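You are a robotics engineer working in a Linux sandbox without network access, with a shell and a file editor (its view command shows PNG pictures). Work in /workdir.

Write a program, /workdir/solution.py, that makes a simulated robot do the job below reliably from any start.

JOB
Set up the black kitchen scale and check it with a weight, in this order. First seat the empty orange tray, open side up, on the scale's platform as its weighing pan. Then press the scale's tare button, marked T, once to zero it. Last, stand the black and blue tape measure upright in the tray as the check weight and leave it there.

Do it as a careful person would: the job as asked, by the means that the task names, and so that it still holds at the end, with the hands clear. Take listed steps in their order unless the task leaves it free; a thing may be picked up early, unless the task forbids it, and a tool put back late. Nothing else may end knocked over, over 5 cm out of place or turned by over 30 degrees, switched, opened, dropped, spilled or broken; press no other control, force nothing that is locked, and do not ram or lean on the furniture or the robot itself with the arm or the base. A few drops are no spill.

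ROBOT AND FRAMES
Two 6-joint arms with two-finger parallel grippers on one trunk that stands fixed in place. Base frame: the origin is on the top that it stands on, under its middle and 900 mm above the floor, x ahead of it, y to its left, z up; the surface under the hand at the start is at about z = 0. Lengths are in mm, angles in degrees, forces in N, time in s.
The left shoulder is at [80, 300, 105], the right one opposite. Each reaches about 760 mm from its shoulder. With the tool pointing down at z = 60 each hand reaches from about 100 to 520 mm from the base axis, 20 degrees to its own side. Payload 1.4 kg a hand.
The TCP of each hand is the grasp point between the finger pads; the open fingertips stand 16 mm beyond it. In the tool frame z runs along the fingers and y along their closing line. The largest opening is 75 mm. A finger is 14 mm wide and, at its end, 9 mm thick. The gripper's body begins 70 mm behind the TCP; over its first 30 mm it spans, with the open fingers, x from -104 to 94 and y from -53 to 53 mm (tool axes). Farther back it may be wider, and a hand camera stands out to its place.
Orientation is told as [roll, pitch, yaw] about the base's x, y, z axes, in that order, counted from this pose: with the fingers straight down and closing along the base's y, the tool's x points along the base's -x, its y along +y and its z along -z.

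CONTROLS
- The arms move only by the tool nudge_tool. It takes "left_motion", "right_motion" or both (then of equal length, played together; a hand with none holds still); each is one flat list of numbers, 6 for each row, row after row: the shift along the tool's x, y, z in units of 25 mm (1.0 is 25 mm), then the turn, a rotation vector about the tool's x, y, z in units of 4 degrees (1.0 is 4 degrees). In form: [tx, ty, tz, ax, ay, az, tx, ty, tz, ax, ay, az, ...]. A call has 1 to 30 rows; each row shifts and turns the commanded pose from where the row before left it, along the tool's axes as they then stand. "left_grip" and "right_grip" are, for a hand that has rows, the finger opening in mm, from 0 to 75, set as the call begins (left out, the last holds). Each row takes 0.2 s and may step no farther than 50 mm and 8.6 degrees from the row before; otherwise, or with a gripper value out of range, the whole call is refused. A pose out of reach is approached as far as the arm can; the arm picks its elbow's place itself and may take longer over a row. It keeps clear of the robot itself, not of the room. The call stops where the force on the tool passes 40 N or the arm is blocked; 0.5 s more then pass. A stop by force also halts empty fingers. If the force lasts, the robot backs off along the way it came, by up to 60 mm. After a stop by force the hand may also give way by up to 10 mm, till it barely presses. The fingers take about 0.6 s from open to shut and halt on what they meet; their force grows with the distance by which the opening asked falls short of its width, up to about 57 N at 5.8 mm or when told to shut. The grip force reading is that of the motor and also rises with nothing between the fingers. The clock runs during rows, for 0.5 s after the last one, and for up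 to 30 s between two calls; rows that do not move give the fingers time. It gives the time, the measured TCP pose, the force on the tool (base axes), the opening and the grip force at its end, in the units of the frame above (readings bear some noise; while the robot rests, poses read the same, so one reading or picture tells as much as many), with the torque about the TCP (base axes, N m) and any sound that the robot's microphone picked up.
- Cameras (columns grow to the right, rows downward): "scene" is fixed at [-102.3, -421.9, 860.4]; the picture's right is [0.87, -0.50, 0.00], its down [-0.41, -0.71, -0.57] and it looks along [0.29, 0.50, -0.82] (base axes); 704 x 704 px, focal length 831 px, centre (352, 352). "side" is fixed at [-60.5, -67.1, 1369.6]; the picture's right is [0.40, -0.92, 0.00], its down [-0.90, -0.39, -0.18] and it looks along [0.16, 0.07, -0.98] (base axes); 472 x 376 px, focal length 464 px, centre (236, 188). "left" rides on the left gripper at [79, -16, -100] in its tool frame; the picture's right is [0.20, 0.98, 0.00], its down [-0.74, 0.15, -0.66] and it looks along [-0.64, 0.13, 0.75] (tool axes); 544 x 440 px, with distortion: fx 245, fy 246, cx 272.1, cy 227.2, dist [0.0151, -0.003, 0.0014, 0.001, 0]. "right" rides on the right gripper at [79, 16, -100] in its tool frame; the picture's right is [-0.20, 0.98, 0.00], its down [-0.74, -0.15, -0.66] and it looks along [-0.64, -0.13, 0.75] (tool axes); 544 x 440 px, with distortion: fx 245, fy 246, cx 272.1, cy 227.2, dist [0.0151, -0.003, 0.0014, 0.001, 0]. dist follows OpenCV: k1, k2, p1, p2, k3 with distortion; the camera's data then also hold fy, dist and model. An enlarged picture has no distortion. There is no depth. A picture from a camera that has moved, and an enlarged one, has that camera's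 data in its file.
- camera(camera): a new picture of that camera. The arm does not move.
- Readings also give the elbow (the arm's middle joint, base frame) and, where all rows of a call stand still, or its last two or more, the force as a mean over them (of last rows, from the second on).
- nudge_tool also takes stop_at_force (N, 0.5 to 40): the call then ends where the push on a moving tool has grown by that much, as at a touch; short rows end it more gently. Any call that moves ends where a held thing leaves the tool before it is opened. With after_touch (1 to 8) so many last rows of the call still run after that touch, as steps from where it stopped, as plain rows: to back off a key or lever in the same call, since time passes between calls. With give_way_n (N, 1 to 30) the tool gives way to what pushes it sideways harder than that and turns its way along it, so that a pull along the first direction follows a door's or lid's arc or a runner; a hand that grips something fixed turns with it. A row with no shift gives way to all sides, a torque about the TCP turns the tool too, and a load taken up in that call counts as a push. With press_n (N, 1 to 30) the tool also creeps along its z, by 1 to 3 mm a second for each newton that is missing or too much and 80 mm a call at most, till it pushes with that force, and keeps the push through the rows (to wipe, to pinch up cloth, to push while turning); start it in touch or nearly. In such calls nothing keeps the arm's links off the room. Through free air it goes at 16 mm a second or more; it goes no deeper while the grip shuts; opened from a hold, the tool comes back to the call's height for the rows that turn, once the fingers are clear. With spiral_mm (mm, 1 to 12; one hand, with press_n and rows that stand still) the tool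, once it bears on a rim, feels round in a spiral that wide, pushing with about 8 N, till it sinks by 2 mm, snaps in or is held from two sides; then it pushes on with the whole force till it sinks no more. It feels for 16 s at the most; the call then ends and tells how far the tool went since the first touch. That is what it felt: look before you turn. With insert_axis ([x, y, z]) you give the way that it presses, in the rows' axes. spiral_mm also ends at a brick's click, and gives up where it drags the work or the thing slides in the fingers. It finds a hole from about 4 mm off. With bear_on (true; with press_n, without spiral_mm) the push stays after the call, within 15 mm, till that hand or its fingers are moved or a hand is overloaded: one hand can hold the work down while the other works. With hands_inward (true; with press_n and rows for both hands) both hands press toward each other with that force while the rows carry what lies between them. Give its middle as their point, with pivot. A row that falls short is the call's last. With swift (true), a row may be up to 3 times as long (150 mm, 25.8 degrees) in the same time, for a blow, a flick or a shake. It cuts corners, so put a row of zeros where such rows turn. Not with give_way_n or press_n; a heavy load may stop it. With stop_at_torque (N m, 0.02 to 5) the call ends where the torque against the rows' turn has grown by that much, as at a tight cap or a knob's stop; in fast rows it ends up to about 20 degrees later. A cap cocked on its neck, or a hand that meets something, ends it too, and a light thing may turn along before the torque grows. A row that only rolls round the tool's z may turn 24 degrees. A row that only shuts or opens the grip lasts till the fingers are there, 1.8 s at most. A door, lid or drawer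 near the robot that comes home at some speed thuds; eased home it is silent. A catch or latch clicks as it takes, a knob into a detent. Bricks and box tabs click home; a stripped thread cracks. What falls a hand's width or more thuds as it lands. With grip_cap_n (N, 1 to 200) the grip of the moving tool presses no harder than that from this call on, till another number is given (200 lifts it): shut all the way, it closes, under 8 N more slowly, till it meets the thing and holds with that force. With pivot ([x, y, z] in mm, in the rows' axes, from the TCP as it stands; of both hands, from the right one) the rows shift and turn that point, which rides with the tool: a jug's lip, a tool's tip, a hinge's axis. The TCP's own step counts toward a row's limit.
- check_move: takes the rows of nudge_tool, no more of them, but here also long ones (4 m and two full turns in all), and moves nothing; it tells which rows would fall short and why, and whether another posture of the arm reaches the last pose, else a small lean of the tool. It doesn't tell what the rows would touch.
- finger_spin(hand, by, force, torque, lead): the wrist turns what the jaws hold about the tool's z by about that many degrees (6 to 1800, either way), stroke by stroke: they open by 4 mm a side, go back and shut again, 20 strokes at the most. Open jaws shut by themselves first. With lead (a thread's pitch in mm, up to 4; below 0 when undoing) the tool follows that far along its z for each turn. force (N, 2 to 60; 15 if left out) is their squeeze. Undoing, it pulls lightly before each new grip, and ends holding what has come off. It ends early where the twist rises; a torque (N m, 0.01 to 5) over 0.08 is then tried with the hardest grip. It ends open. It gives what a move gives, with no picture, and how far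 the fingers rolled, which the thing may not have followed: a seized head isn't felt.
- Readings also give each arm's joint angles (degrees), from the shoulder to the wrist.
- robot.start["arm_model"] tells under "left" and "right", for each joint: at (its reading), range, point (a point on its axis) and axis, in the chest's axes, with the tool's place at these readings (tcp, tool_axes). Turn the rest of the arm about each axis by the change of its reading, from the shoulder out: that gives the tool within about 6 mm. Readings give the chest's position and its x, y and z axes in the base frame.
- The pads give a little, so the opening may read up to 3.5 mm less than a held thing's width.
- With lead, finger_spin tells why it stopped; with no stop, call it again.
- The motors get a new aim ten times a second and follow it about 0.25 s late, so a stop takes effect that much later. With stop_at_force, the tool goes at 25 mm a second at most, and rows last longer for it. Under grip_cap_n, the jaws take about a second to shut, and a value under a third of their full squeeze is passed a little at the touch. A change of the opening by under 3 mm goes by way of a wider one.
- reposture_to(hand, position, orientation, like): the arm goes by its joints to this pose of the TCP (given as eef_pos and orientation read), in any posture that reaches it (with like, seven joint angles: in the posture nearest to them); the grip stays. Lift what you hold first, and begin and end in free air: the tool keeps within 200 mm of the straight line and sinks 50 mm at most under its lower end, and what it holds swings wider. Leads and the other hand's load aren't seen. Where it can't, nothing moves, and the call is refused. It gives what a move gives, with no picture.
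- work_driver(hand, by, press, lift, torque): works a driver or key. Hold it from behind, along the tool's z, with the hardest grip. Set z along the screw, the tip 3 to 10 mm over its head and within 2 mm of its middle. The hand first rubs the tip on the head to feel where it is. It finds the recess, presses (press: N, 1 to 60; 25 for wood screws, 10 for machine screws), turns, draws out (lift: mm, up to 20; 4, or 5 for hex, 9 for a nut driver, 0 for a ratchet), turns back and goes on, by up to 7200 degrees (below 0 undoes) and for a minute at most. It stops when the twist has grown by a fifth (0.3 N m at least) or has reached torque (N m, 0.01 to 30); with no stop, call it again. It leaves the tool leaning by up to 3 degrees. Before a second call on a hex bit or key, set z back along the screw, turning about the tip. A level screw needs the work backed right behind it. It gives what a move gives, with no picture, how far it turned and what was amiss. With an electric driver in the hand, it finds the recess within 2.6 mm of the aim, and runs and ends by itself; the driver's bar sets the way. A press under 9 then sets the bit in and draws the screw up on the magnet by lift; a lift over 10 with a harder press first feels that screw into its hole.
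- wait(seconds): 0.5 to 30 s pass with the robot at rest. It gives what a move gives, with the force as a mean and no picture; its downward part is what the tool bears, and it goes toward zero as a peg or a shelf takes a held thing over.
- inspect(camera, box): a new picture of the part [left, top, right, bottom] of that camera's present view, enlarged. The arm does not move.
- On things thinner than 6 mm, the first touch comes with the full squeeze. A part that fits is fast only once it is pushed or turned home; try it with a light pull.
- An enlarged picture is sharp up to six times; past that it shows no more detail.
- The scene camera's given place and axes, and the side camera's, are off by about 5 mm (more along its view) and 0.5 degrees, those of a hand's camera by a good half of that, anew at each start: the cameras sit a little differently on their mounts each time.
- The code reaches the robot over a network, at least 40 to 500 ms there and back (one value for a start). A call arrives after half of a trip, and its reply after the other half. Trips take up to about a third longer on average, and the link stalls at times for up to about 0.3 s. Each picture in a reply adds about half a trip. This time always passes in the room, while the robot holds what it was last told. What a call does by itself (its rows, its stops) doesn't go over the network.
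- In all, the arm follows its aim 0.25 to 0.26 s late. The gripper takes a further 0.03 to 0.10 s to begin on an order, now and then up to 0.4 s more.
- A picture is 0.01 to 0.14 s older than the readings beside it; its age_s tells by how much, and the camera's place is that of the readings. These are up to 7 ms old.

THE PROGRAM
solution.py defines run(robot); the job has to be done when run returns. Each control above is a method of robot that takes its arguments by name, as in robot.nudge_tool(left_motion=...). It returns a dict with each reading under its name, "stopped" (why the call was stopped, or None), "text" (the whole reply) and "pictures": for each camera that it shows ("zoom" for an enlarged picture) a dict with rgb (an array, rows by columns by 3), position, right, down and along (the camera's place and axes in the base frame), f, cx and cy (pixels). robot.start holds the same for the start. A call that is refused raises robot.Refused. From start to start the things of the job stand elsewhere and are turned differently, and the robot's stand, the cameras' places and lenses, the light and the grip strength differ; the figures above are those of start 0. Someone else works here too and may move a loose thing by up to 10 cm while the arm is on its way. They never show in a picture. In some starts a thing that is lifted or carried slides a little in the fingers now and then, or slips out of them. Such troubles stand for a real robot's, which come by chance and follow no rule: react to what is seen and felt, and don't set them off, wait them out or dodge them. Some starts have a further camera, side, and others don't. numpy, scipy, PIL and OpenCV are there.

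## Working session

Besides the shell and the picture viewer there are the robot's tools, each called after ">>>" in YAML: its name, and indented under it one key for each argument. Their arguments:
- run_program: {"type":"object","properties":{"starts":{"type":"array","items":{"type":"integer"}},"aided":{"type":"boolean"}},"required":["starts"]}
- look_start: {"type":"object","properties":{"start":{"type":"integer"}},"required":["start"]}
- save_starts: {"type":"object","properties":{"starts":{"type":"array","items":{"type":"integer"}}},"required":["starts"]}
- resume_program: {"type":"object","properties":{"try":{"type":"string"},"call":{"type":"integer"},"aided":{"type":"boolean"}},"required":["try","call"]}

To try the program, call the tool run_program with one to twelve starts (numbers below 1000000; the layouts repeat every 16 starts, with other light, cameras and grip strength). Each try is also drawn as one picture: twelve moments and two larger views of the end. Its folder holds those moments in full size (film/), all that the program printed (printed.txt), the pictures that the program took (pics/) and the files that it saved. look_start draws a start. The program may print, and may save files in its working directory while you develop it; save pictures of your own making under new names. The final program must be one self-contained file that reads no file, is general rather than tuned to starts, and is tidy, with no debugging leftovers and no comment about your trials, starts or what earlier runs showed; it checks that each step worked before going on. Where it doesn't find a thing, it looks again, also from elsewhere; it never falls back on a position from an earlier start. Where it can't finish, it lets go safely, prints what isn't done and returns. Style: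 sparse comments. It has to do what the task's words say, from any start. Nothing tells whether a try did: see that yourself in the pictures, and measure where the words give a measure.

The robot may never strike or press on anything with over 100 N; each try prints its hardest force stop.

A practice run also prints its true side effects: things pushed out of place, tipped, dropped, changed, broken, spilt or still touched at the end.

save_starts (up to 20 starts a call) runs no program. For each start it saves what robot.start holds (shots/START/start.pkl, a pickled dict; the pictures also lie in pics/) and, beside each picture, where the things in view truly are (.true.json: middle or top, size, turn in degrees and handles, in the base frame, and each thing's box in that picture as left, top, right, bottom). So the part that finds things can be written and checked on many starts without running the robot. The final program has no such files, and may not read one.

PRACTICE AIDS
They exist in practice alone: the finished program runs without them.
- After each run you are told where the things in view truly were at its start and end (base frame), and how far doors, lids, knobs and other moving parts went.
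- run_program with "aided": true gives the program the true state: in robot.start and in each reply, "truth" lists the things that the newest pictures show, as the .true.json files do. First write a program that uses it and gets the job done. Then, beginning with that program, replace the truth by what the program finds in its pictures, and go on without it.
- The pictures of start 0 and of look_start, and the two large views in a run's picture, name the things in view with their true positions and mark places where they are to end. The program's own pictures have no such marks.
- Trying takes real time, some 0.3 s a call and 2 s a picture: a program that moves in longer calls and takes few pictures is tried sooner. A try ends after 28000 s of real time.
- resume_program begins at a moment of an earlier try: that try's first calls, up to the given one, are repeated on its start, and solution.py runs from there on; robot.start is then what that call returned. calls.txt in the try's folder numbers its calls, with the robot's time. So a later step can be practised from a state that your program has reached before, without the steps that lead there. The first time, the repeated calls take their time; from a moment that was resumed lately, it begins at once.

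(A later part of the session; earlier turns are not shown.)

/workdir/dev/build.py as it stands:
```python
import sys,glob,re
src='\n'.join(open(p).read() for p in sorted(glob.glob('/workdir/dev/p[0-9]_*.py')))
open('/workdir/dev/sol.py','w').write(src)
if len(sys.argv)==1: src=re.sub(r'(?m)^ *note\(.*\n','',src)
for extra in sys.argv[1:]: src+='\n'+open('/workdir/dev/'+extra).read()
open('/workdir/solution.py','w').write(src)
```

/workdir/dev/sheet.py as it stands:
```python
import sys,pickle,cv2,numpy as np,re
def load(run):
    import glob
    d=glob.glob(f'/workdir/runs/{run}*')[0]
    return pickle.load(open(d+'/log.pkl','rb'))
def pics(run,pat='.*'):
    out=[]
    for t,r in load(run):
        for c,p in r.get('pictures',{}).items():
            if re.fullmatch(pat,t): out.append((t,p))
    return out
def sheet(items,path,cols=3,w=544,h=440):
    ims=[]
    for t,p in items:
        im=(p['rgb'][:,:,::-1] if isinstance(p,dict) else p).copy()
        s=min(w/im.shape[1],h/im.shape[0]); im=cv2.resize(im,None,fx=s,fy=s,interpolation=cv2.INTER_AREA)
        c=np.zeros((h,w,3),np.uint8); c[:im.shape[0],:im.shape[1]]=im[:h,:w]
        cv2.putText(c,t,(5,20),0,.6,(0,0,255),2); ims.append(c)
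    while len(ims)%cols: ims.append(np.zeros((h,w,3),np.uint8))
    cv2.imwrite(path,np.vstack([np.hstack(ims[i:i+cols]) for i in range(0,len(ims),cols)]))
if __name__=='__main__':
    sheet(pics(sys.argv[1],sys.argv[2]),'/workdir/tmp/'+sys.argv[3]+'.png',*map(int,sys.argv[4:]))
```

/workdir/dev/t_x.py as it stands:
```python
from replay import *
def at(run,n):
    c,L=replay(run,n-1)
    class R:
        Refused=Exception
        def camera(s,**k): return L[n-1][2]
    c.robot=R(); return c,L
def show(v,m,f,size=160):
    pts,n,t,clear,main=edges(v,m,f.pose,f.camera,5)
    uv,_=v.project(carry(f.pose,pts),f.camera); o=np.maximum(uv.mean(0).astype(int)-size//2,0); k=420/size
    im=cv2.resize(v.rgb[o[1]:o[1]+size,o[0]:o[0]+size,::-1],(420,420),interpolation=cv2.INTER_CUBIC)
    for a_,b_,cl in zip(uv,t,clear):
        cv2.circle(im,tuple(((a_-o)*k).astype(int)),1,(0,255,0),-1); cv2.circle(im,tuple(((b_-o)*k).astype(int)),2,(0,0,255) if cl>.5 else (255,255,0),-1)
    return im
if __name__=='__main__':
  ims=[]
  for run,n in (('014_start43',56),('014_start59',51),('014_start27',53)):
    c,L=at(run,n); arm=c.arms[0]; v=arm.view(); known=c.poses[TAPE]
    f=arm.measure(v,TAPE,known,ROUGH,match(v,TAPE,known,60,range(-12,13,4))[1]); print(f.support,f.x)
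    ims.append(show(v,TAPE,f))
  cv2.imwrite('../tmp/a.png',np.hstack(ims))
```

```bash
cd /workdir/dev; cat brief.sh calls.py shots.py fits.py exp1.py exp2.py t_plan.py; python3 build.py hook.py; time python3 t_plan.py
```

```text
#!/bin/bash
# brief.sh RUN [regex]: key notes of every start of a run
for d in /workdir/runs/$1*; do echo "== $(basename $d)"; grep -E "${2:-gripped|set down|SETB|plan|seat |pressed|digits|! [^N]|reach|thud|Trace|Error}" $d/notes.txt | grep -v ' true ' | sed -e 's/the tray is not seated on the platform/A/; s/the scale is not zeroed/B/; s/the tape measure does not stand in the tray/C/; s/; the commanded.*//; s/tape measure/tape/; s/; it went on.*//; s/  */ /g' | cut -c1-150; done
import sys,glob,pickle,numpy as np
np.set_printoptions(precision=1,suppress=True,linewidth=200)
L=pickle.load(open(glob.glob(f'/workdir/runs/{sys.argv[1]}*')[0]+'/log.pkl','rb'))
lo,hi=map(int,sys.argv[2].split('-'))
for i,(n,k,r) in enumerate(L):
    if lo<=i+1<=hi and 'time_s' in r:
        s='left' if 'left_motion' in k or k.get('hand')=='left' else 'right'
        m=np.reshape(k.get(s+'_motion',np.zeros(6)),(-1,6))
        print(i+1,s[0],'t',r['time_s'],'rows',len(m),m[:,:3].sum(0)*25,{a:b for a,b in k.items() if 'motion' not in a},'pos',r[s+'_eef_pos'],r[s+'_orientation'],'F',r[s+'_contact_force'],'gap',r[s+'_finger_gap'],r[s+'_gripper_force'],r['stopped'] or '')
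import sys,glob,pickle
import sheet as S
L=pickle.load(open(glob.glob(f'/workdir/runs/{sys.argv[1]}*')[0]+'/log.pkl','rb'))
lo,hi=map(int,sys.argv[2].split('-')); a=list(map(int,sys.argv[3:])) or [4,400,324]
S.sheet([(f'{i+1} {c}',p) for i,(n,k,r) in enumerate(L) if lo<=i+1<=hi for c,p in r.get('pictures',{}).items()],'/workdir/tmp/a.png',*a)
import sys,glob,cv2,os,re
import sheet as S
d=glob.glob(f'/workdir/runs/{sys.argv[1]}*')[0]
fs=[f for f in sorted(glob.glob(d+'/fit_*.jpg')) if re.search(sys.argv[2],os.path.basename(f))]
a=list(map(int,sys.argv[3:])) or [4,400,324]
S.sheet([(os.path.basename(f)[4:-4],cv2.imread(f)) for f in fs],'/workdir/tmp/a.png',*a)
def _run(robot):
    cell = Cell(robot)
    for arm in cell.arms:
        arm.follow(arm.swing([arm.joints, arm.tucked(arm.joints[0]), arm.parking]), chunk=25)
    cell.survey((JAR, GLUE_STICK, SCALE, TRAY, TAPE))
    best=max(((ease(arm,Room(arm,cell.poses,TAPE),cell.poses[TAPE]@shift(z=27)@pointing(yaw,5),OPEN)[0],yaw,i) for i,arm in enumerate(cell.arms) for yaw in (90,270)))
    note(best); arm=cell.arms[best[2]]; P=pointing(best[1],5)
    arm.travel(arm.solve(cell.poses[TAPE]@shift(z=120)@P),OPEN); cell.look(arm,TAPE)
    arm.go(cell.poses[TAPE]@shift(z=90)@P); cell.look(arm,TAPE); arm.settle(cell.poses[TAPE]@shift(z=90)@P,1)
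    for z in (70,56,42,28):
        try: arm.go(cell.poses[TAPE]@shift(z=z)@P,6,stop_at_force=14)
        except Setback as e: note(str(e))
        arm.nudge(np.zeros((8,6)),0,grip_cap_n=8); note('z',z,place(inv(cell.poses[TAPE])@arm.pose),'gap',arm.gap); arm.view(); arm.grip(OPEN); cell.look(arm,TAPE)

def _run(robot):
    cell = Cell(robot)
    for arm in cell.arms:
        arm.follow(arm.swing([arm.joints, arm.tucked(arm.joints[0]), arm.parking]), chunk=25)
    rng = np.random.default_rng(1)
    out = []
    for arm in cell.arms:
        s = SIDES[arm.side]
        home = shift(170, 20 * s, 200) @ pointing(-60 * s, 0)
        arm.follow(arm.swing([arm.joints, arm.tucked(-50 * s)]))
        room = Room(arm, {})
        n = 0
        while n < 130:
            T = shift(rng.uniform(30, 120), rng.uniform(-90, 90), rng.uniform(25, 60)) @ pointing(rng.uniform(-180, 180), rng.uniform(-40, 45))
            q = arm.solve(T, 6)
            if q is None: continue
            c = room.margin(arm.pieces(q)[:7] + link_pieces(arm.side, q)[1:])
            if not -8 < c < 32: continue
            up = T @ shift(z=-60)
            up[0, 3] += 70
            if arm.solve(up, 4) is None: continue
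            path = arm.swing([arm.joints, arm.solve(up)])
            path = [path[int(i)] for i in np.linspace(0, len(path) - 1, 5)[1:]] + [q]
            poses = [forward(arm.side, p) for p in [arm.joints_read] + path]
            rows = [np.r_[place(inv(p) @ m) / 25, rotvec(p, m) / 4] for p, m in zip(poses, poses[1:])]
            try:
                r = robot.check_move(**{f'{arm.side}_motion': [float(v) for v in np.ravel(rows)]})
            except robot.Refused as e:
                r = {'text': 'REFUSED ' + str(e)}
            if n < 2: print(list(r), r['text'][:400])
            out.append((arm.side, q, c, r['text'])); n += 1
        arm.follow(arm.swing([arm.joints, arm.parking]))
    pickle.dump(out, open('oracle.pkl', 'wb'))
import sol,sys
from vis import *
sol.note=lambda *a:None
class R:
    pass
def cell_for(i):
    s=pickle.load(open(f'../shots/{i}/start.pkl','rb')); tr=truth(json.load(open(f'../shots/{i}/pics/000_side.true.json'))['things'])
    r=R(); r.start=s; c=Cell(r); c.readings=dict(s)
    for side,sg in SIDES.items(): c.readings[side+'_joint angles']=[-55,-12,0,95,85,90,0]
    c.poses={m:tr[m.name] for m in (SCALE,TRAY,TAPE,JAR,GLUE_STICK)}; c.vacated={}
    return c
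def show(a): return f'{a.arm.side} {a.score:.0f} {a.room:.0f} hold {place(a.hold.pose)} yaw {heading(a.hold.pose @ DOWN):.0f} tilt {np.degrees(np.arcsin(-a.hold.pose[2, 0])):.0f} seat {place(a.seat.pose)} {heading(a.seat.pose):.0f} {lean(a.seat.pose):.0f}'
if __name__=='__main__':
  for i in range(16):
    c=cell_for(i); line=f'{i}'; t0=time.time()
    for m in (TRAY,TAPE):
        try: p=choose(c,m); line+=' | '+show(p); c.vacated[m]=c.poses[m]; c.poses[m]=goal(c,p.seat)
        except Setback as e: line+=' | FAIL'
    a,q=viewpoint(c,SCALE); b,T=press_pose(c); line+=f' | view {a.side[0]} {heading(forward(a.side,q)@DOWN):.0f} {180-lean(forward(a.side,q)):.0f} press {b.side[0]} {heading(T@DOWN):.0f} {180-lean(T):.0f}'
    print(line,f'{time.time()-t0:.1f}s')
0 | left 23 25 hold [ -0. -53.  30.] yaw -0 tilt 10 seat [16.  0. 18.] -90 0 | left 35 25 hold [ 0.  0. 42.] yaw 180 tilt 20 seat [0. 0. 3.] -105 0 | view l 0 15 press r 0 25 12.8s
1 | left 22 25 hold [ -0. -53.  30.] yaw -0 tilt 20 seat [16.  0. 18.] -90 0 | right 34 25 hold [ 0.  0. 42.] yaw 180 tilt 35 seat [0. 0. 3.] -90 0 | view l -0 15 press r 0 25 12.7s
2 | left 22 25 hold [ -0. -53.  30.] yaw -0 tilt 20 seat [16.  0. 18.] -90 0 | right 26 25 hold [-8.  0. 44.] yaw 0 tilt 30 seat [0. 0. 3.] 105 0 | view l -0 15 press r 0 25 16.8s
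3 | left 23 25 hold [ -0. -53.  30.] yaw -0 tilt 10 seat [16.  0. 18.] -90 0 | left 35 25 hold [ 0.  0. 42.] yaw 0 tilt 20 seat [0. 0. 3.] 75 0 | view l 0 15 press r 0 25 13.9s
4 | left 23 25 hold [ -0. -53.  30.] yaw -0 tilt 10 seat [16.  0. 18.] -90 0 | left 33 23 hold [ 0.  0. 42.] yaw 0 tilt 20 seat [0. 0. 3.] 105 0 | view l 0 10 press r 0 25 12.5s
5 | left 23 25 hold [ -0. -53.  30.] yaw -0 tilt 10 seat [16.  0. 18.] -90 0 | left 18 12 hold [ 0.  0. 42.] yaw 0 tilt 20 seat [0. 0. 3.] 75 0 | view l 0 15 press r 0 25 14.1s
6 | left 23 25 hold [ -0. -53.  30.] yaw -0 tilt 10 seat [16.  0. 18.] -90 0 | left 32 23 hold [ 0.  0. 42.] yaw 0 tilt 20 seat [0. 0. 3.] 75 0 | view l 0 15 press r 0 25 14.9s
7 | right 23 25 hold [ 0. 53. 30.] yaw 180 tilt 10 seat [16.  0. 18.] 90 0 | right 36 25 hold [ 0.  0. 42.] yaw 0 tilt 15 seat [0. 0. 3.] -75 0 | view r -0 10 press r 0 25 13.1s
8 | left 23 25 hold [ -0. -53.  30.] yaw -0 tilt 10 seat [16.  0. 18.] -90 0 | left 28 20 hold [ 0.  0. 42.] yaw 180 tilt 20 seat [0. 0. 3.] -105 0 | view l 0 15 press r 0 25 15.0s
9 | left 22 25 hold [ -0. -53.  30.] yaw -0 tilt 20 seat [16.  0. 18.] -90 0 | left 21 21 hold [ 8.  0. 44.] yaw 180 tilt 25 seat [0. 0. 3.] -120 0 | view l -0 15 press r 0 25 17.4s
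10 | left 23 25 hold [ -0. -53.  30.] yaw -0 tilt 10 seat [16.  0. 18.] -90 0 | left 35 25 hold [ 0.  0. 42.] yaw 180 tilt 20 seat [0. 0. 3.] -105 0 | view l 0 15 press r 0 25 13.7s
11 | left 23 25 hold [ -0. -53.  30.] yaw -0 tilt 10 seat [16.  0. 18.] -90 0 | left 10 16 hold [ 0.   9.  32.7] yaw -90 tilt 35 seat [0. 0. 3.] 180 0 | view l 0 10 press l 0 25 16.1s
12 | left 23 25 hold [ -0. -53.  30.] yaw -0 tilt 10 seat [16.  0. 18.] -90 0 | left 31 22 hold [ 0.  0. 42.] yaw 0 tilt 30 seat [0. 0. 3.] 105 0 | view l 0 10 press l 0 25 13.9s
13 | left 23 25 hold [ -0. -53.  30.] yaw -0 tilt 10 seat [16.  0. 18.] -90 0 | left 32 23 hold [ 0.  0. 42.] yaw 0 tilt 20 seat [0. 0. 3.] 75 0 | view l 0 15 press r 0 25 13.5s
14 | left 23 25 hold [ -0. -53.  30.] yaw -0 tilt 10 seat [16.  0. 18.] -90 0 | right 15 17 hold [ 0.  0. 52.] yaw 0 tilt 35 seat [0. 0. 3.] 135 0 | view l 0 15 press r 0 25 14.8s
15 | left 22 25 hold [ -0. -53.  30.] yaw -0 tilt 20 seat [16.  0. 18.] -90 0 | right 26 20 hold [ 0.  0. 42.] yaw 0 tilt 30 seat [0. 0. 3.] 120 0 | view l -0 15 press r 0 25 14.6s
real	3m51.185s
user	3m46.287s
sys	0m1.036s
```

>>> run_program:
  starts: [43,59,91,107]
  aided: true

```text
start 43: the program ran to its end; ended at 180 s after 82 calls; force stops 0; side effects: none; picture: runs/016_start43/film.png
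truly, at the start (base frame, mm): printed tray middle [240.0, 159.0, 15.0], turned 0.0 degrees; kitchen scale pan top [498.0, 120.0, 18.0], turned -90.0 degrees; kitchen scale tare button middle [394.0, 65.0, 19.0], slid to -0.0 (shut 0.0, open 2.0); tape measure middle [83.0, -7.0, 33.0], turned -84.0 degrees; dryer heat dial middle [432.0, 350.0, 57.0], turned to 0.0 degrees (shut 0.0, open 180.0); failed print middle [370.0, 353.0, 9.0], turned -90.0 degrees; scorched coaster middle [350.0, 265.0, 3.0], turned -82.0 degrees; cleaning cloth middle [298.0, -272.0, 1.0]; sponge middle [510.0, 248.0, 16.0]; glue stick cap middle [230.0, 280.0, 79.0], turned -90.0 degrees; glass cleaner bottle middle [480.0, -320.0, 112.0], turned 110.0 degrees; glue stick middle [230.0, 280.0, 39.0], turned -90.0 degrees; dryer start button middle [435.0, 480.0, 53.0], slid to -0.0 (shut 0.0, open 2.0); glass cleaner bottle trigger middle [490.0, -349.0, 180.0], turned to -0.0 degrees (shut 0.0, open 20.0); spool dryer middle [559.0, 410.0, 46.0], turned -90.0 degrees; printed cube middle [270.0, -135.0, 10.0], turned 95.0 degrees
truly, at the end (base frame, mm): printed tray middle [506.0, 118.0, 33.0], turned -91.0 degrees; kitchen scale pan top [498.0, 120.0, 18.0], turned -90.0 degrees; kitchen scale tare button middle [394.0, 65.0, 19.0], slid to -0.0 (shut 0.0, open 2.0); tape measure middle [507.0, 118.0, 55.0], turned 89.0 degrees; pair of laser goggles middle [299.0, 464.0, 25.0], turned -86.0 degrees; glue stick cap middle [230.0, 280.0, 79.0], turned -90.0 degrees; clip lever middle [201.0, 337.0, 10.0], turned to -0.0 degrees (shut 0.0, open 35.0); binder clip middle [201.0, 334.0, 5.0], turned 10.0 degrees; plywood coaster middle [225.0, 580.0, 3.0], turned -87.0 degrees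; glue stick middle [230.0, 280.0, 39.0], turned -90.0 degrees; failed print middle [370.0, 353.0, 9.0], turned -90.0 degrees; dryer start button middle [435.0, 480.0, 53.0], slid to -0.0 (shut 0.0, open 2.0); clip lever middle [387.0, 549.0, 10.0], turned to -0.0 degrees (shut 0.0, open 35.0); binder clip middle [384.0, 547.0, 5.0], turned -60.0 degrees; dryer heat dial middle [432.0, 350.0, 57.0], turned to 0.0 degrees (shut 0.0, open 180.0); engraver mains cord middle [322.0, 661.0, 21.0]
truly, parts that move: kitchen scale tare button slides from 0 (shut) to 2 (open) mm: -0 at the start, -0 to -0 on the way, -0 at the end; dryer heat dial turns from 0 (shut) to 180 (open) degrees: 0 at the start, 0 to 0 on the way, 0 at the end; dryer start button slides from 0 (shut) to 2 (open) mm: -0 at the start, -0 to -0 on the way, -0 at the end; glass cleaner bottle trigger turns from 0 (shut) to 20 (open) degrees: -0 at the start, -0 to -0 on the way, -0 at the end; clip lever turns from 0 (shut) to 35 (open) degrees: -0 at the start, -0 to -0 on the way, -0 at the end; clip lever turns from 0 (shut) to 35 (open) degrees: -0 at the start, -0 to -0 on the way, -0 at the end; clip lever turns from 0 (shut) to 35 (open) degrees: -0 at the start, -0 to -0 on the way, -0 at the end; dryer lid turns from 0 (shut) to 100 (open) degrees: -0 at the start, -0 to -0 on the way, -0 at the end
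Done.

start 59: the program ran to its end; ended at 168 s after 79 calls; force stops 0; side effects: none; picture: runs/016_start59/film.png
truly, at the start (base frame, mm): printed tray middle [240.0, 159.0, 15.0], turned 0.0 degrees; kitchen scale pan top [498.0, 120.0, 18.0], turned -90.0 degrees; kitchen scale tare button middle [394.0, 65.0, 19.0], slid to -0.0 (shut 0.0, open 2.0); tape measure middle [83.0, -7.0, 33.0], turned -84.0 degrees; dryer heat dial middle [432.0, 350.0, 57.0], turned to 0.0 degrees (shut 0.0, open 180.0); failed print middle [370.0, 353.0, 9.0], turned -90.0 degrees; scorched coaster middle [350.0, 265.0, 3.0], turned -82.0 degrees; cleaning cloth middle [298.0, -272.0, 1.0]; sponge middle [510.0, 248.0, 16.0]; glue stick cap middle [230.0, 280.0, 79.0], turned -90.0 degrees; glass cleaner bottle middle [480.0, -320.0, 112.0], turned 110.0 degrees; glue stick middle [230.0, 280.0, 39.0], turned -90.0 degrees; dryer start button middle [435.0, 480.0, 53.0], slid to -0.0 (shut 0.0, open 2.0); glass cleaner bottle trigger middle [490.0, -349.0, 180.0], turned to -0.0 degrees (shut 0.0, open 20.0); spool dryer middle [559.0, 410.0, 46.0], turned -90.0 degrees; printed cube middle [270.0, -135.0, 10.0], turned 95.0 degrees
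truly, at the end (base frame, mm): printed tray middle [506.0, 120.0, 33.0], turned -91.0 degrees; kitchen scale pan top [498.0, 120.0, 18.0], turned -90.0 degrees; kitchen scale tare button middle [394.0, 65.0, 19.0], slid to -0.0 (shut 0.0, open 2.0); tape measure middle [505.0, 120.0, 55.0], turned 91.0 degrees; pair of laser goggles middle [299.0, 464.0, 25.0], turned -86.0 degrees; glue stick cap middle [230.0, 280.0, 79.0], turned -90.0 degrees; clip lever middle [201.0, 337.0, 10.0], turned to -0.0 degrees (shut 0.0, open 35.0); plywood coaster middle [225.0, 580.0, 3.0], turned -87.0 degrees; binder clip middle [201.0, 334.0, 5.0], turned 10.0 degrees; glue stick middle [230.0, 280.0, 39.0], turned -90.0 degrees; failed print middle [370.0, 353.0, 9.0], turned -90.0 degrees; dryer heat dial middle [432.0, 350.0, 57.0], turned to 0.0 degrees (shut 0.0, open 180.0); cleaning cloth middle [298.0, -272.0, 1.0]; scorched coaster middle [350.0, 265.0, 3.0], turned -82.0 degrees; glass cleaner bottle trigger middle [490.0, -349.0, 180.0], turned to -0.0 degrees (shut 0.0, open 20.0); glass cleaner bottle middle [480.0, -320.0, 112.0], turned 110.0 degrees
truly, parts that move: kitchen scale tare button slides from 0 (shut) to 2 (open) mm: -0 at the start, -0 to -0 on the way, -0 at the end; dryer heat dial turns from 0 (shut) to 180 (open) degrees: 0 at the start, 0 to 0 on the way, 0 at the end; dryer start button slides from 0 (shut) to 2 (open) mm: -0 at the start, -0 to -0 on the way, -0 at the end; glass cleaner bottle trigger turns from 0 (shut) to 20 (open) degrees: -0 at the start, -0 to -0 on the way, -0 at the end; clip lever turns from 0 (shut) to 35 (open) degrees: -0 at the start, -0 to -0 on the way, -0 at the end; clip lever turns from 0 (shut) to 35 (open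) degrees: -0 at the start, -0 to -0 on the way, -0 at the end; clip lever turns from 0 (shut) to 35 (open) degrees: -0 at the start, -0 to -0 on the way, -0 at the end; dryer lid turns from 0 (shut) to 100 (open) degrees: -0 at the start, -0 to -0 on the way, -0 at the end
Done.

start 91: the program ran to its end; ended at 177 s after 76 calls; force stops 0; side effects: none; picture: runs/016_start91/film.png
truly, at the start (base frame, mm): printed tray middle [240.0, 159.0, 15.0], turned 0.0 degrees; kitchen scale pan top [498.0, 120.0, 18.0], turned -90.0 degrees; kitchen scale tare button middle [394.0, 65.0, 19.0], slid to -0.0 (shut 0.0, open 2.0); tape measure middle [83.0, -7.0, 33.0], turned -84.0 degrees; dryer heat dial middle [432.0, 350.0, 57.0], turned to 0.0 degrees (shut 0.0, open 180.0); failed print middle [370.0, 353.0, 9.0], turned -90.0 degrees; scorched coaster middle [350.0, 265.0, 3.0], turned -82.0 degrees; cleaning cloth middle [298.0, -272.0, 1.0]; sponge middle [510.0, 248.0, 16.0]; glue stick cap middle [230.0, 280.0, 79.0], turned -90.0 degrees; glass cleaner bottle middle [480.0, -320.0, 112.0], turned 110.0 degrees; glue stick middle [230.0, 280.0, 39.0], turned -90.0 degrees; dryer start button middle [435.0, 480.0, 53.0], slid to -0.0 (shut 0.0, open 2.0); glass cleaner bottle trigger middle [490.0, -349.0, 180.0], turned to -0.0 degrees (shut 0.0, open 20.0); spool dryer middle [559.0, 410.0, 46.0], turned -90.0 degrees; printed cube middle [270.0, -135.0, 10.0], turned 95.0 degrees
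truly, at the end (base frame, mm): printed tray middle [504.0, 121.0, 33.0], turned -90.0 degrees; kitchen scale pan top [498.0, 120.0, 18.0], turned -90.0 degrees; kitchen scale tare button middle [394.0, 65.0, 19.0], slid to -0.0 (shut 0.0, open 2.0); tape measure middle [508.0, 118.0, 55.0], turned -1.0 degrees; pair of laser goggles middle [299.0, 464.0, 25.0], turned -86.0 degrees; glue stick cap middle [230.0, 280.0, 79.0], turned -90.0 degrees; clip lever middle [201.0, 337.0, 10.0], turned to -0.0 degrees (shut 0.0, open 35.0); plywood coaster middle [225.0, 580.0, 3.0], turned -87.0 degrees; binder clip middle [201.0, 334.0, 5.0], turned 10.0 degrees; glue stick middle [230.0, 280.0, 39.0], turned -90.0 degrees; failed print middle [370.0, 353.0, 9.0], turned -90.0 degrees; clip lever middle [387.0, 549.0, 10.0], turned to -0.0 degrees (shut 0.0, open 35.0); dryer heat dial middle [432.0, 350.0, 57.0], turned to 0.0 degrees (shut 0.0, open 180.0); engraver mains cord middle [322.0, 661.0, 21.0]; scorched coaster middle [350.0, 265.0, 3.0], turned -82.0 degrees; cleaning cloth middle [298.0, -272.0, 1.0]
truly, parts that move: kitchen scale tare button slides from 0 (shut) to 2 (open) mm: -0 at the start, -0 to -0 on the way, -0 at the end; dryer heat dial turns from 0 (shut) to 180 (open) degrees: 0 at the start, 0 to 0 on the way, 0 at the end; dryer start button slides from 0 (shut) to 2 (open) mm: -0 at the start, -0 to -0 on the way, -0 at the end; glass cleaner bottle trigger turns from 0 (shut) to 20 (open) degrees: -0 at the start, -0 to -0 on the way, -0 at the end; clip lever turns from 0 (shut) to 35 (open) degrees: -0 at the start, -0 to -0 on the way, -0 at the end; clip lever turns from 0 (shut) to 35 (open) degrees: -0 at the start, -0 to -0 on the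 way, -0 at the end; clip lever turns from 0 (shut) to 35 (open) degrees: -0 at the start, -0 to -0 on the way, -0 at the end; dryer lid turns from 0 (shut) to 100 (open) degrees: -0 at the start, -0 to -0 on the way, -0 at the end
Done.

start 107: the program ran to its end; ended at 213 s after 105 calls; force stops 0; side effects: none; picture: runs/016_start107/film.png
truly, at the start (base frame, mm): printed tray middle [240.0, 159.0, 15.0], turned 0.0 degrees; kitchen scale pan top [498.0, 120.0, 18.0], turned -90.0 degrees; kitchen scale tare button middle [394.0, 65.0, 19.0], slid to -0.0 (shut 0.0, open 2.0); tape measure middle [83.0, -7.0, 33.0], turned -84.0 degrees; dryer heat dial middle [432.0, 350.0, 57.0], turned to 0.0 degrees (shut 0.0, open 180.0); failed print middle [370.0, 353.0, 9.0], turned -90.0 degrees; scorched coaster middle [350.0, 265.0, 3.0], turned -82.0 degrees; cleaning cloth middle [298.0, -272.0, 1.0]; sponge middle [510.0, 248.0, 16.0]; glue stick cap middle [230.0, 280.0, 79.0], turned -90.0 degrees; glass cleaner bottle middle [480.0, -320.0, 112.0], turned 110.0 degrees; glue stick middle [230.0, 280.0, 39.0], turned -90.0 degrees; dryer start button middle [435.0, 480.0, 53.0], slid to -0.0 (shut 0.0, open 2.0); glass cleaner bottle trigger middle [490.0, -349.0, 180.0], turned to -0.0 degrees (shut 0.0, open 20.0); spool dryer middle [559.0, 410.0, 46.0], turned -90.0 degrees; printed cube middle [270.0, -135.0, 10.0], turned 95.0 degrees
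truly, at the end (base frame, mm): printed tray middle [502.0, 116.0, 33.0], turned -90.0 degrees; kitchen scale pan top [498.0, 120.0, 18.0], turned -90.0 degrees; kitchen scale tare button middle [394.0, 65.0, 19.0], slid to -0.0 (shut 0.0, open 2.0); tape measure middle [507.0, 113.0, 55.0], turned -1.0 degrees; pair of laser goggles middle [299.0, 464.0, 25.0], turned -86.0 degrees; glue stick cap middle [230.0, 280.0, 79.0], turned -90.0 degrees; clip lever middle [201.0, 337.0, 10.0], turned to -0.0 degrees (shut 0.0, open 35.0); binder clip middle [201.0, 334.0, 5.0], turned 10.0 degrees; glue stick middle [230.0, 280.0, 39.0], turned -90.0 degrees; failed print middle [370.0, 353.0, 9.0], turned -90.0 degrees; dryer start button middle [435.0, 480.0, 53.0], slid to -0.0 (shut 0.0, open 2.0); dryer heat dial middle [432.0, 350.0, 57.0], turned to 0.0 degrees (shut 0.0, open 180.0); scorched coaster middle [350.0, 266.0, 3.0], turned -83.0 degrees; cleaning cloth middle [298.0, -272.0, 1.0]; glass cleaner bottle trigger middle [490.0, -349.0, 180.0], turned to -0.0 degrees (shut 0.0, open 20.0); glass cleaner bottle middle [480.0, -320.0, 112.0], turned 110.0 degrees
truly, parts that move: kitchen scale tare button slides from 0 (shut) to 2 (open) mm: -0 at the start, -0 to -0 on the way, -0 at the end; dryer heat dial turns from 0 (shut) to 180 (open) degrees: 0 at the start, 0 to 0 on the way, 0 at the end; dryer start button slides from 0 (shut) to 2 (open) mm: -0 at the start, -0 to -0 on the way, -0 at the end; glass cleaner bottle trigger turns from 0 (shut) to 20 (open) degrees: -0 at the start, -0 to -0 on the way, -0 at the end; clip lever turns from 0 (shut) to 35 (open) degrees: -0 at the start, -0 to -0 on the way, -0 at the end; clip lever turns from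 0 (shut) to 35 (open) degrees: -0 at the start, -0 to -0 on the way, -0 at the end; clip lever turns from 0 (shut) to 35 (open) degrees: -0 at the start, -0 to -0 on the way, -0 at the end; dryer lid turns from 0 (shut) to 100 (open) degrees: -0 at the start, -0 to -0 on the way, -0 at the end
Done.
```

```bash
cd /workdir/dev; ./brief.sh 016
```

```text
== 016_start107
[16] plan left tray 23.44 25.00 hold [ -0. -53. 30.] yaw -0 tilt 10 gap 32.0 seat [16. 0. 18.] -90 0
[24] gripped 1.80 [ -1. -54. 29.6]
[34] set down [5.2 1.8 5. ] [4.5, -1.5, 4.5]
[45] pressed True [390. 70.5 63. ] ['a touch in row 9
[49] digits [1]
[49] plan left tray 19.86 12.05 hold [ -0. -53. 30.] yaw 180 tilt -0 gap 32.0 seat [16. 0. 18.] -90 0
[59] gripped 1.90 [ 0.1 -53.5 31.2]
[68] set down [ 1.3 -2.9 1.5] [0.4, -0.6, 2.5]
[73] plan left tape 4.62 15.39 hold [ 0. 14. 32.7] yaw -90 tilt 35 gap 75.0 seat [0. 0. 3.] 180 0
[77] plan left tape -25.03 5.84 hold [ 0. 12.4 33.6] yaw 90 tilt -20 gap 75.0 seat [0. 0. 3.] 90 0
[90] gripped 71.20 [ 0.4 11.9 36.4]
[99] set down [ 0.9 -0.7 2.9] [4.1, -1.1, 1.5]
== 016_start43
[19] plan left tray 23.44 25.00 hold [ -0. -53. 30.] yaw -0 tilt 10 gap 32.0 seat [16. 0. 18.] -90 0
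[26] gripped 1.70 [ -1.1 -53.9 30.5]
[36] set down [ 4.4 -0.1 3.3] [2.1, -2.4, 3.8]
[47] pressed True [385. 65.5 63.1] ['a touch in row 9
[51] digits [1]
[51] plan left tape 7.40 17.53 hold [ 0. 14. 32.7] yaw -90 tilt 35 gap 75.0 seat [0. 0. 3.] 180 0
[64] gripped 71.30 [ 0.6 13. 34.3]
[77] set down [ 1.9 -0.3 2.6] [1.2, -0.3, 1.1]
== 016_start59
[13] plan left tray 23.44 25.00 hold [ -0. -53. 30.] yaw -0 tilt 10 gap 32.0 seat [16. 0. 18.] -90 0
[20] gripped 1.60 [ 3.5 -54. 31.5]
[31] set down [3.3 0.2 0.7] [2.2, -1.2, 4.3]
[43] pressed True [381.3 68.3 63.3] ['a touch in row 9
[47] digits [1]
[47] plan left tape 4.75 15.49 hold [ 0. 14. 32.7] yaw -90 tilt 35 gap 75.0 seat [0. 0. 3.] 180 0
[61] gripped 71.20 [-0.6 13.3 35.6]
[74] set down [ 3.3 -0.8 3.7] [0.1, -0.3, 1.5]
== 016_start91
[13] plan left tray 23.44 25.00 hold [ -0. -53. 30.] yaw -0 tilt 10 gap 32.0 seat [16. 0. 18.] -90 0
[21] gripped 2.00 [ 0. -52.8 31.7]
[31] set down [3.7 0.8 2.6] [3.0, -1.6, 3.3]
[41] pressed True [384.6 66.7 64.7] ['a touch in row 8
[45] digits [1]
[45] plan left tape 3.80 14.76 hold [ 0. 14. 32.7] yaw -90 tilt 35 gap 75.0 seat [0. 0. 3.] 180 0
[49] plan left tape -25.37 4.72 hold [ 0. 12.4 33.6] yaw 90 tilt -20 gap 75.0 seat [0. 0. 3.] 90 0
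[60] gripped 71.40 [-0.5 10.8 35.2]
[70] set down [ 0.3 -1.9 2.8] [-3.2, 0.3, 2.4]
```

View /workdir/runs/016_start107/film.png

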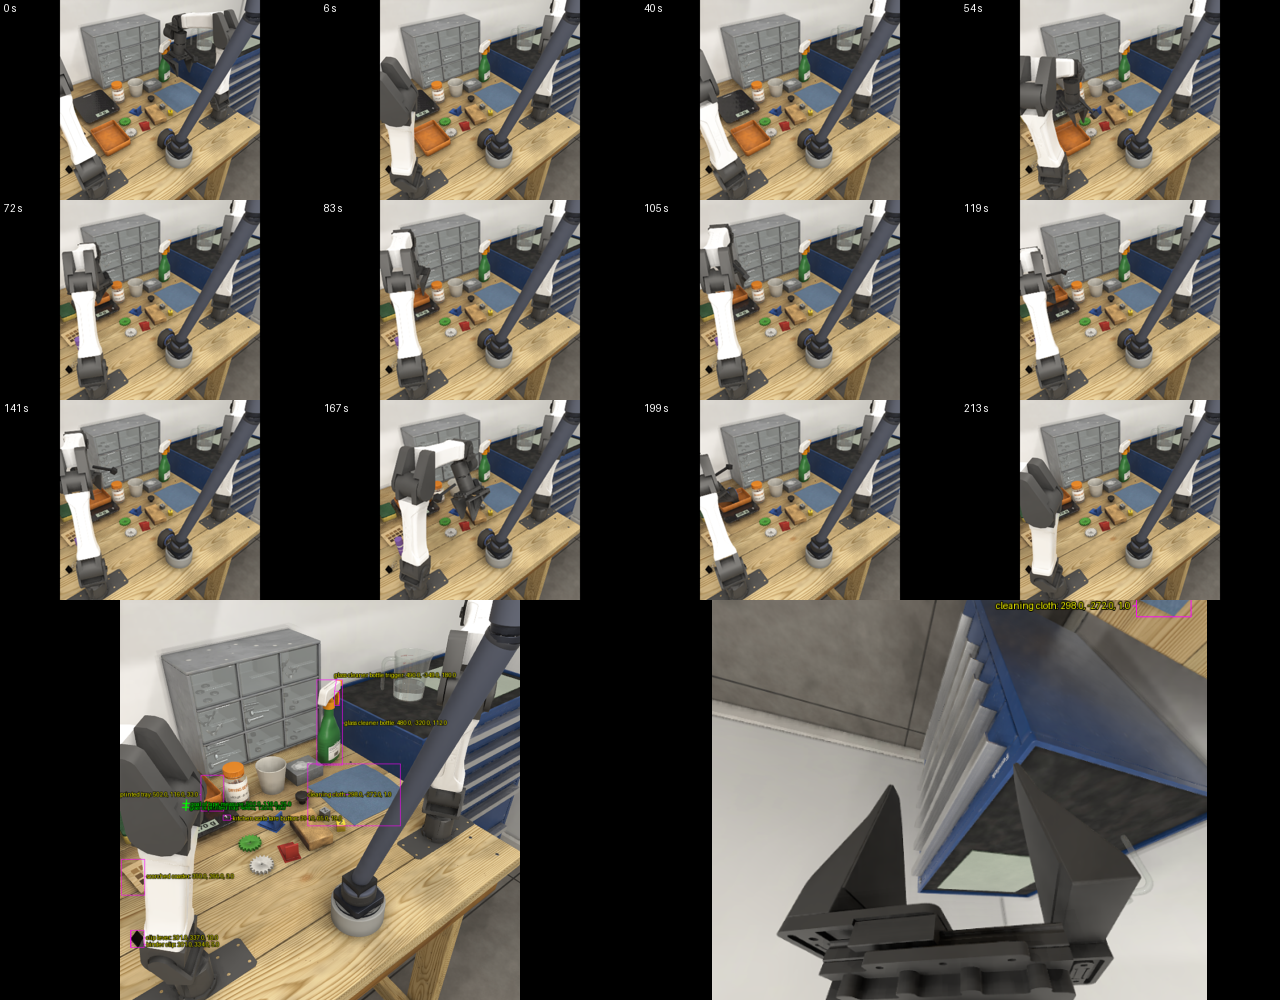

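```bash
cd /workdir/dev; sed -n '1,200p' ../runs/016_start107/notes.txt | awk -F'[][]' '$2>=30 && $2<=73' | cut -c1-200; python3 fits.py 016_start107 'fit_0(3[5-9]|4|5[0-3]).*(scal|tray)'
```

```text
[30]    true ed tray [501, 126, 77] -90 3 ale pan [498, 120, 18] -90  measure [83, -7, 33] -84 1
[30] held left tray [-0.5 -0.9 -0.3 -0.6  1.9 -0. ] gap 1.8 sup 1.00 len 351/0 at [497.  124.5  59.2] yaw -89.5 lean 2.3
[30] hand left scale 0.90 sup 0.82 len 279/105 at [480.2 123.7  -0. ] yaw 0.5 lean 0.1
[34] set down [5.2 1.8 5. ] [4.5, -1.5, 4.5]
[39]    true ed tray [504, 123, 33] -90 0 ale pan [498, 120, 18] -90  measure [83, -7, 33] -84 1
[39] hand left scale 1.78 sup 0.97 len 442/176 at [480.3 124.7  -0. ] yaw 0.4 lean 0.1
[39] hand left tray 1.92 sup 1.00 len 351/0 at [500.7 129.7  18.1] yaw -89.7 lean 0.0
[39] hand left jar 0.60 sup 0.94 len 159/0 at [461.3   4.2  -0.1] yaw 14.7 lean 0.0
[39] state ['the scale is not zeroed', 'the tape measure does not stand in the tray'] [4.4 4.9 0.1]
[41]    true ed tray [519, 121, 33] -90 0 ale pan [498, 120, 18] -90  measure [83, -7, 33] -84 1
[41] hand left scale 1.20 sup 0.88 len 397/152 at [479.3 124.8   0. ] yaw 0.0 lean 0.1
[41] hand left jar 2.99 sup 0.80 len 127/0 at [463.1   3.7   0. ] yaw 14.8 lean 0.2
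[43]    true ed tray [534, 119, 33] -90 0 ale pan [498, 120, 18] -90  measure [83, -7, 33] -84 1
[43] hand left scale 0.36 sup 0.85 len 380/151 at [479.3 125.4   0. ] yaw -0.3 lean 0.1
[43] hand left jar 1.81 sup 0.94 len 127/0 at [464.1   4.2   0. ] yaw 14.8 lean 0.2
[44] above [-0.  -0.1 -1.7]
[45] ! None ['heard: click']
[45] pressed True [390.   70.5  63. ] ['a touch in row 9; it went on from row 12']
[48]    true ed tray [534, 119, 33] -90 0 ale pan [498, 120, 18] -90  measure [83, -7, 33] -84 1
[48] hand left scale 1.39 sup 0.96 len 436/176 at [479.4 125.6  -0.1] yaw -0.4 lean 0.1
[48] hand left tray 1.00 sup 0.99 len 347/0 at [531.1 124.7  18. ] yaw -90.5 lean 0.1
[48] hand left jar 2.14 sup 0.97 len 190/0 at [463.4   4.   -0.1] yaw 15.1 lean 0.0
[49]    true ed tray [534, 119, 33] -90 0 ale pan [498, 120, 18] -90  measure [83, -7, 33] -84 1
[49] digits [1]
[49] state ['the tray is not seated on the platform', 'the tape measure does not stand in the tray'] [35.7 -0.6 -0. ]
[49] plan left tray 19.86 12.05 hold [ -0. -53.  30.] yaw 180 tilt -0 gap 32.0 seat [16.  0. 18.] -90 0
[52]    true ed tray [534, 119, 33] -90 0 ale pan [498, 120, 18] -90  measure [83, -7, 33] -84 1
[52] hand left tray 3.92 sup 1.00 len 501/0 at [529.3 125.6  18. ] yaw -90.0 lean 0.0
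[52] hand left jar 2.07 sup 0.97 len 40/0 at [462.    4.8   0. ] yaw 15.1 lean 0.0
[55]    true ed tray [534, 119, 33] -90 0 ale pan [498, 120, 18] -90  measure [83, -7, 33] -84 1
[55] hand left tray 1.09 sup 0.99 len 417/0 at [528.6 125.6  18. ] yaw -90.5 lean 0.1
[55] hand left jar 0.00 sup 0.00 len 0/0 at [462.    4.8   0. ] yaw 15.1 lean 0.0
[59] gripped 1.90 [  0.1 -53.5  31.2]
[61]    true ed tray [532, 119, 75] -91 1 ale pan [498, 120, 18] -90  measure [83, -7, 33] -84 1
[61] held left tray [-1.5  1.4  2.6  0.2  1.1  0.7] gap 1.9 sup 0.98 len 348/0 at [526.8 126.8  57.2] yaw -91.2 lean 1.2
[63]    true ed tray [501, 119, 71] -90 2 ale pan [498, 120, 18] -90  measure [83, -7, 33] -84 1
[63] held left tray [ 0.1 -0.5  0.2  0.3 -0.3 -0. ] gap 1.9 sup 1.00 len 347/0 at [494.6 124.3  55.3] yaw -91.1 lean 0.6
[63] hand left scale 1.23 sup 0.84 len 227/106 at [478.7 125.6  -0.1] yaw -0.4 lean 0.1
[68] set down [ 1.3 -2.9  1.5] [0.4, -0.6, 2.5]
[73]    true ed tray [501, 117, 33] -90 0 ale pan [498, 120, 18] -90  measure [83, -7, 33] -84 1
[73] hand left scale 2.11 sup 0.93 len 436/176 at [479.7 125.1  -0. ] yaw -0.3 lean 0.1
[73] hand left tray 0.76 sup 0.98 len 388/0 at [498.1 121.9  18.1] yaw -90.4 lean 0.1
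[73] hand left jar 2.46 sup 0.88 len 172/0 at [462.    3.9  -0.1] yaw 15.5 lean 0.0
[73] state ['the tape measure does not stand in the tray'] [ 2.5 -3.1  0.1]
[73] plan left tape measure 4.62 15.39 hold [ 0.  14.  32.7] yaw -90 tilt 35 gap 75.0 seat [0. 0. 3.] 180 0
```

View /workdir/tmp/a.png

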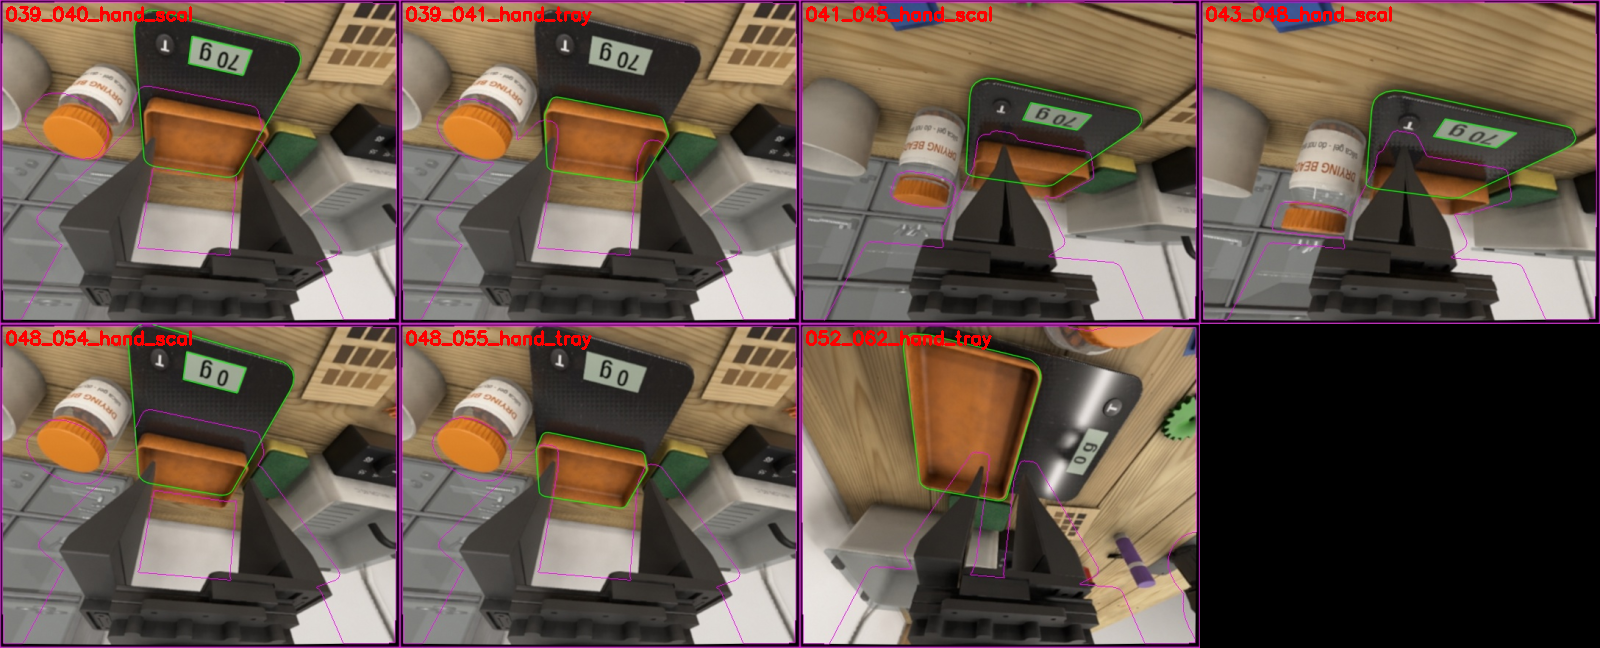

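```bash
cd /workdir/dev; cat replay.py t_reg.py t_y.py vis.py; ls ../runs
```

```text
"""cell=replay(run, upto): runs the program on logged replies; returns the cell when call number upto+1 is asked for"""
import sol,glob,pickle,sys
from vis import *
class Stop(BaseException): pass
def replay(run,upto=10**9,verbose=False):
    L=pickle.load(open(glob.glob(f'/workdir/runs/{run}*')[0]+'/log.pkl','rb')); box={}
    def note(*a):
        if verbose: print(f'[{R.i}]',*[x.name if isinstance(x,Model) else (f'sup {x.support:.2f} len {x.length:.0f}/{x.marks:.0f} {place(x.pose)} {heading(x.pose):.1f} {lean(x.pose):.1f}' if isinstance(x,Fit) else x) for x in a if not isinstance(x,(View,Plan))])
    sol.note=note
    class R:
        start=L[0][2]; i=1
        class Refused(Exception): pass
        def __getattr__(s,name):
            def f(**k):
                if R.i>=min(upto,len(L)) or L[R.i][0]!=name: print('stop at',R.i,name); raise Stop
                R.i+=1; return L[R.i-1][2]
            return f
    init=sol.Cell.__init__
    def grab(s,r): init(s,r); box['c']=s
    sol.Cell.__init__=grab
    try: sol.run(R())
    except Stop: pass
    sol.Cell.__init__=init
    return box['c'],L
"""regression of hand looks over logged runs: summary per model"""
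import io,contextlib,re,sys
from multiprocessing import Pool
import t_y,glob,os,numpy as np
t_y.show=lambda *a:None
def one(run):
    f=io.StringIO()
    with contextlib.redirect_stdout(f): t_y.looks(run)
    return run,f.getvalue()
if __name__=='__main__':
    runs=[os.path.basename(d) for p in sys.argv[1:] for d in sorted(glob.glob(f'/workdir/runs/{p}*'))]
    with Pool(2) as p: R=p.map(one,runs)
    S={}
    for run,t in R:
        for m in re.finditer(r'\[(\d+)\] (\w+) sur ([\d.]+) sup ([\d.]+) len (\d+)/(\d+) err \[\s*(\S+)\s+(\S+)\s*\]',t):
            S.setdefault(m[2],[]).append((run[:3]+run[9:]+':'+m[1],*map(float,m.groups()[2:])))
        if 'SETBACK' in t: print(run,'SETBACK',t.count('SETBACK'))
    for k,v in S.items():
        a=np.array([x[1:] for x in v]); print(k,len(v),'sup',np.percentile(a[:,1],[0,5,25,50]).round(2),'sur',np.percentile(a[:,0],[50,90,100]).round(1),'marks',np.percentile(a[:,3],[5,25,50]).round(),'err rms',np.sqrt((a[:,4:]**2).mean(0)).round(1))
        if k!='ring': print('   worst',[(x[0],x[2]) for x in sorted(v,key=lambda x:x[2])[:7]])
import sol,sys
from t_x import *
import sheet as S
"""re-run the hand looks of a log in order, with the present code"""
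def looks(run,lo=0,hi=10**9):
    L=pickle.load(open(glob.glob(f'/workdir/runs/{run}')[0]+'/log.pkl','rb')); N=open(glob.glob(f'/workdir/runs/{run}')[0]+'/notes.txt').read().split('\n')
    out=[]
    class R:
        start=L[0][2]; Refused=Exception
        def camera(s,**k): return L[R.i][2]
    c=Cell(R()); M={m.name[:4]:m for m in (SCALE,TRAY,TAPE)}; rng=np.random.default_rng(0)
    def note(*a):
        if a[0] in('hand','bearing') and a[2] not in NEIGHBOURS and lo<=R.i+1<=hi:
            f=a[4]; t=tr.get(a[2].name,UPRIGHT); print(f' [{R.i+1}] {a[2].name[:4]} sur {a[3]:.1f} sup {f.support:.2f} len {f.length:.0f}/{f.marks:.0f} err {(place(f.pose)-place(t))[:2]}',end='')
            if f.length: out.append(show(a[5],a[2],f,200))
    sol.note=note
    for i,(n,k,r) in enumerate(L):
        R.i=i
        if 'time_s' in r and 'left_joint angles' in r: c.readings=r
        ms=[M[l.split()[3][:4]] for l in N if l.startswith(f'[{i+1}] hand') and l.split()[3][:4] in M]
        if n=='camera' and k['camera'] in SIDES and ms and not any(l.startswith(f'[{i+1}] held') for l in N):
            tr=truth(r['truth']['things'] if isinstance(r['truth'],dict) else r['truth']); arm=c.arms[k['camera']=='right']
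            if arm.gap>25 and arm.gap<34 and TAPE not in ms and place(arm.pose)[0]>400: continue
            for m in (SCALE,TRAY,TAPE):
                if m.name in tr and (m not in c.poses or apart(c.poses[m],tr[m.name])[0]>25): c.poses[m],c.spreads[m]=shift(*rng.normal(0,2,2))@tr[m.name],ROUGH
            try: c.look(arm,*ms)
            except Setback as e: print(' SETBACK',end='')
            if lo<=i+1<=hi: print()
    return out
if __name__=='__main__':
    ims=[]
    for a in sys.argv[1:]:
        run,lo,hi=a.split(':'); print(run); ims+=looks(run,int(lo),int(hi))
    S.sheet([('',i) for i in ims[:20]],'../tmp/a.png',5,256,256)
import pickle,json,glob,sys,time
from sol import *
import sheet as S
np.set_printoptions(precision=1,suppress=True,linewidth=200)
def q_of(r,side):
    a=r[side+'_joint angles']; s=SIDES[side]
    return np.array([-s*a[0],a[1],a[3],a[4],s*(a[5]-90),s*a[6]])
def robot_pieces(r,own=None):
    out=list(MAST_POLE)
    for side in SIDES:
        q=q_of(r,side); T=forward(side,q); g=r[side+'_finger_gap']
        out+=moved(T,finger_pieces(g)+palm_pieces(side,g)+([] if own==side else camera_pieces(side)))+link_pieces(side,q)
    return out
def draw(view,items,cam=None,mask=True):
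    im=view.rgb[:,:,::-1].copy()
    if mask:
        cs,_=cv2.findContours((view.depth<1e4).astype(np.uint8),cv2.RETR_LIST,cv2.CHAIN_APPROX_NONE); cv2.drawContours(im,cs,-1,(255,0,255),1)
    for model,pose in items:
        for p in model.parts:
            uv,_=view.project(carry(pose,p.points),cam); cv2.polylines(im,[np.round((uv[hull(uv)]-.5)*8).astype(np.int32)],True,(0,255,0) if p.facing is None else (0,255,255),1,cv2.LINE_AA,3)
    return im
def truth(things):
    T={o['name']:o for o in things}; out={}
    if 'printed tray' in T: o=T['printed tray']; out['tray']=shift(*o['centre'])@turn('z',o['yaw'])@shift(z=-15)
    if 'tape measure' in T: o=T['tape measure']; out['tape measure']=shift(*o['centre'])@turn('z',o['yaw'])@shift(z=-33)
    if 'kitchen scale pan' in T: out['jar']=shift(*T['kitchen scale pan']['top'])@shift(-38,-120,-18); out['glue stick']=shift(*T['kitchen scale pan']['top'])@shift(-268,160,-18)
    if 'kitchen scale pan' in T: o=T['kitchen scale pan']; out['scale']=shift(*(o['top']-place(PLATFORM)))
    return out
003_start0
004_start0
005_start11
005_start15
005_start4
005_start6
005_start7
005_start8
006_start0
007_start0
007_start1
008_start0
008_start1
009_start0
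009_start11
009_start2
009_start3
009_start7
009_start9
010_start3
011_start20
011_start21
011_start23
011_start25
011_start27
011_start28
011_start30
011_start31
012_start27
013_start27
014_start27
014_start37
014_start41
014_start43
014_start46
014_start59
015_start43
015_start57
015_start59
015_start75
016_start107
016_start43
016_start59
016_start91
```

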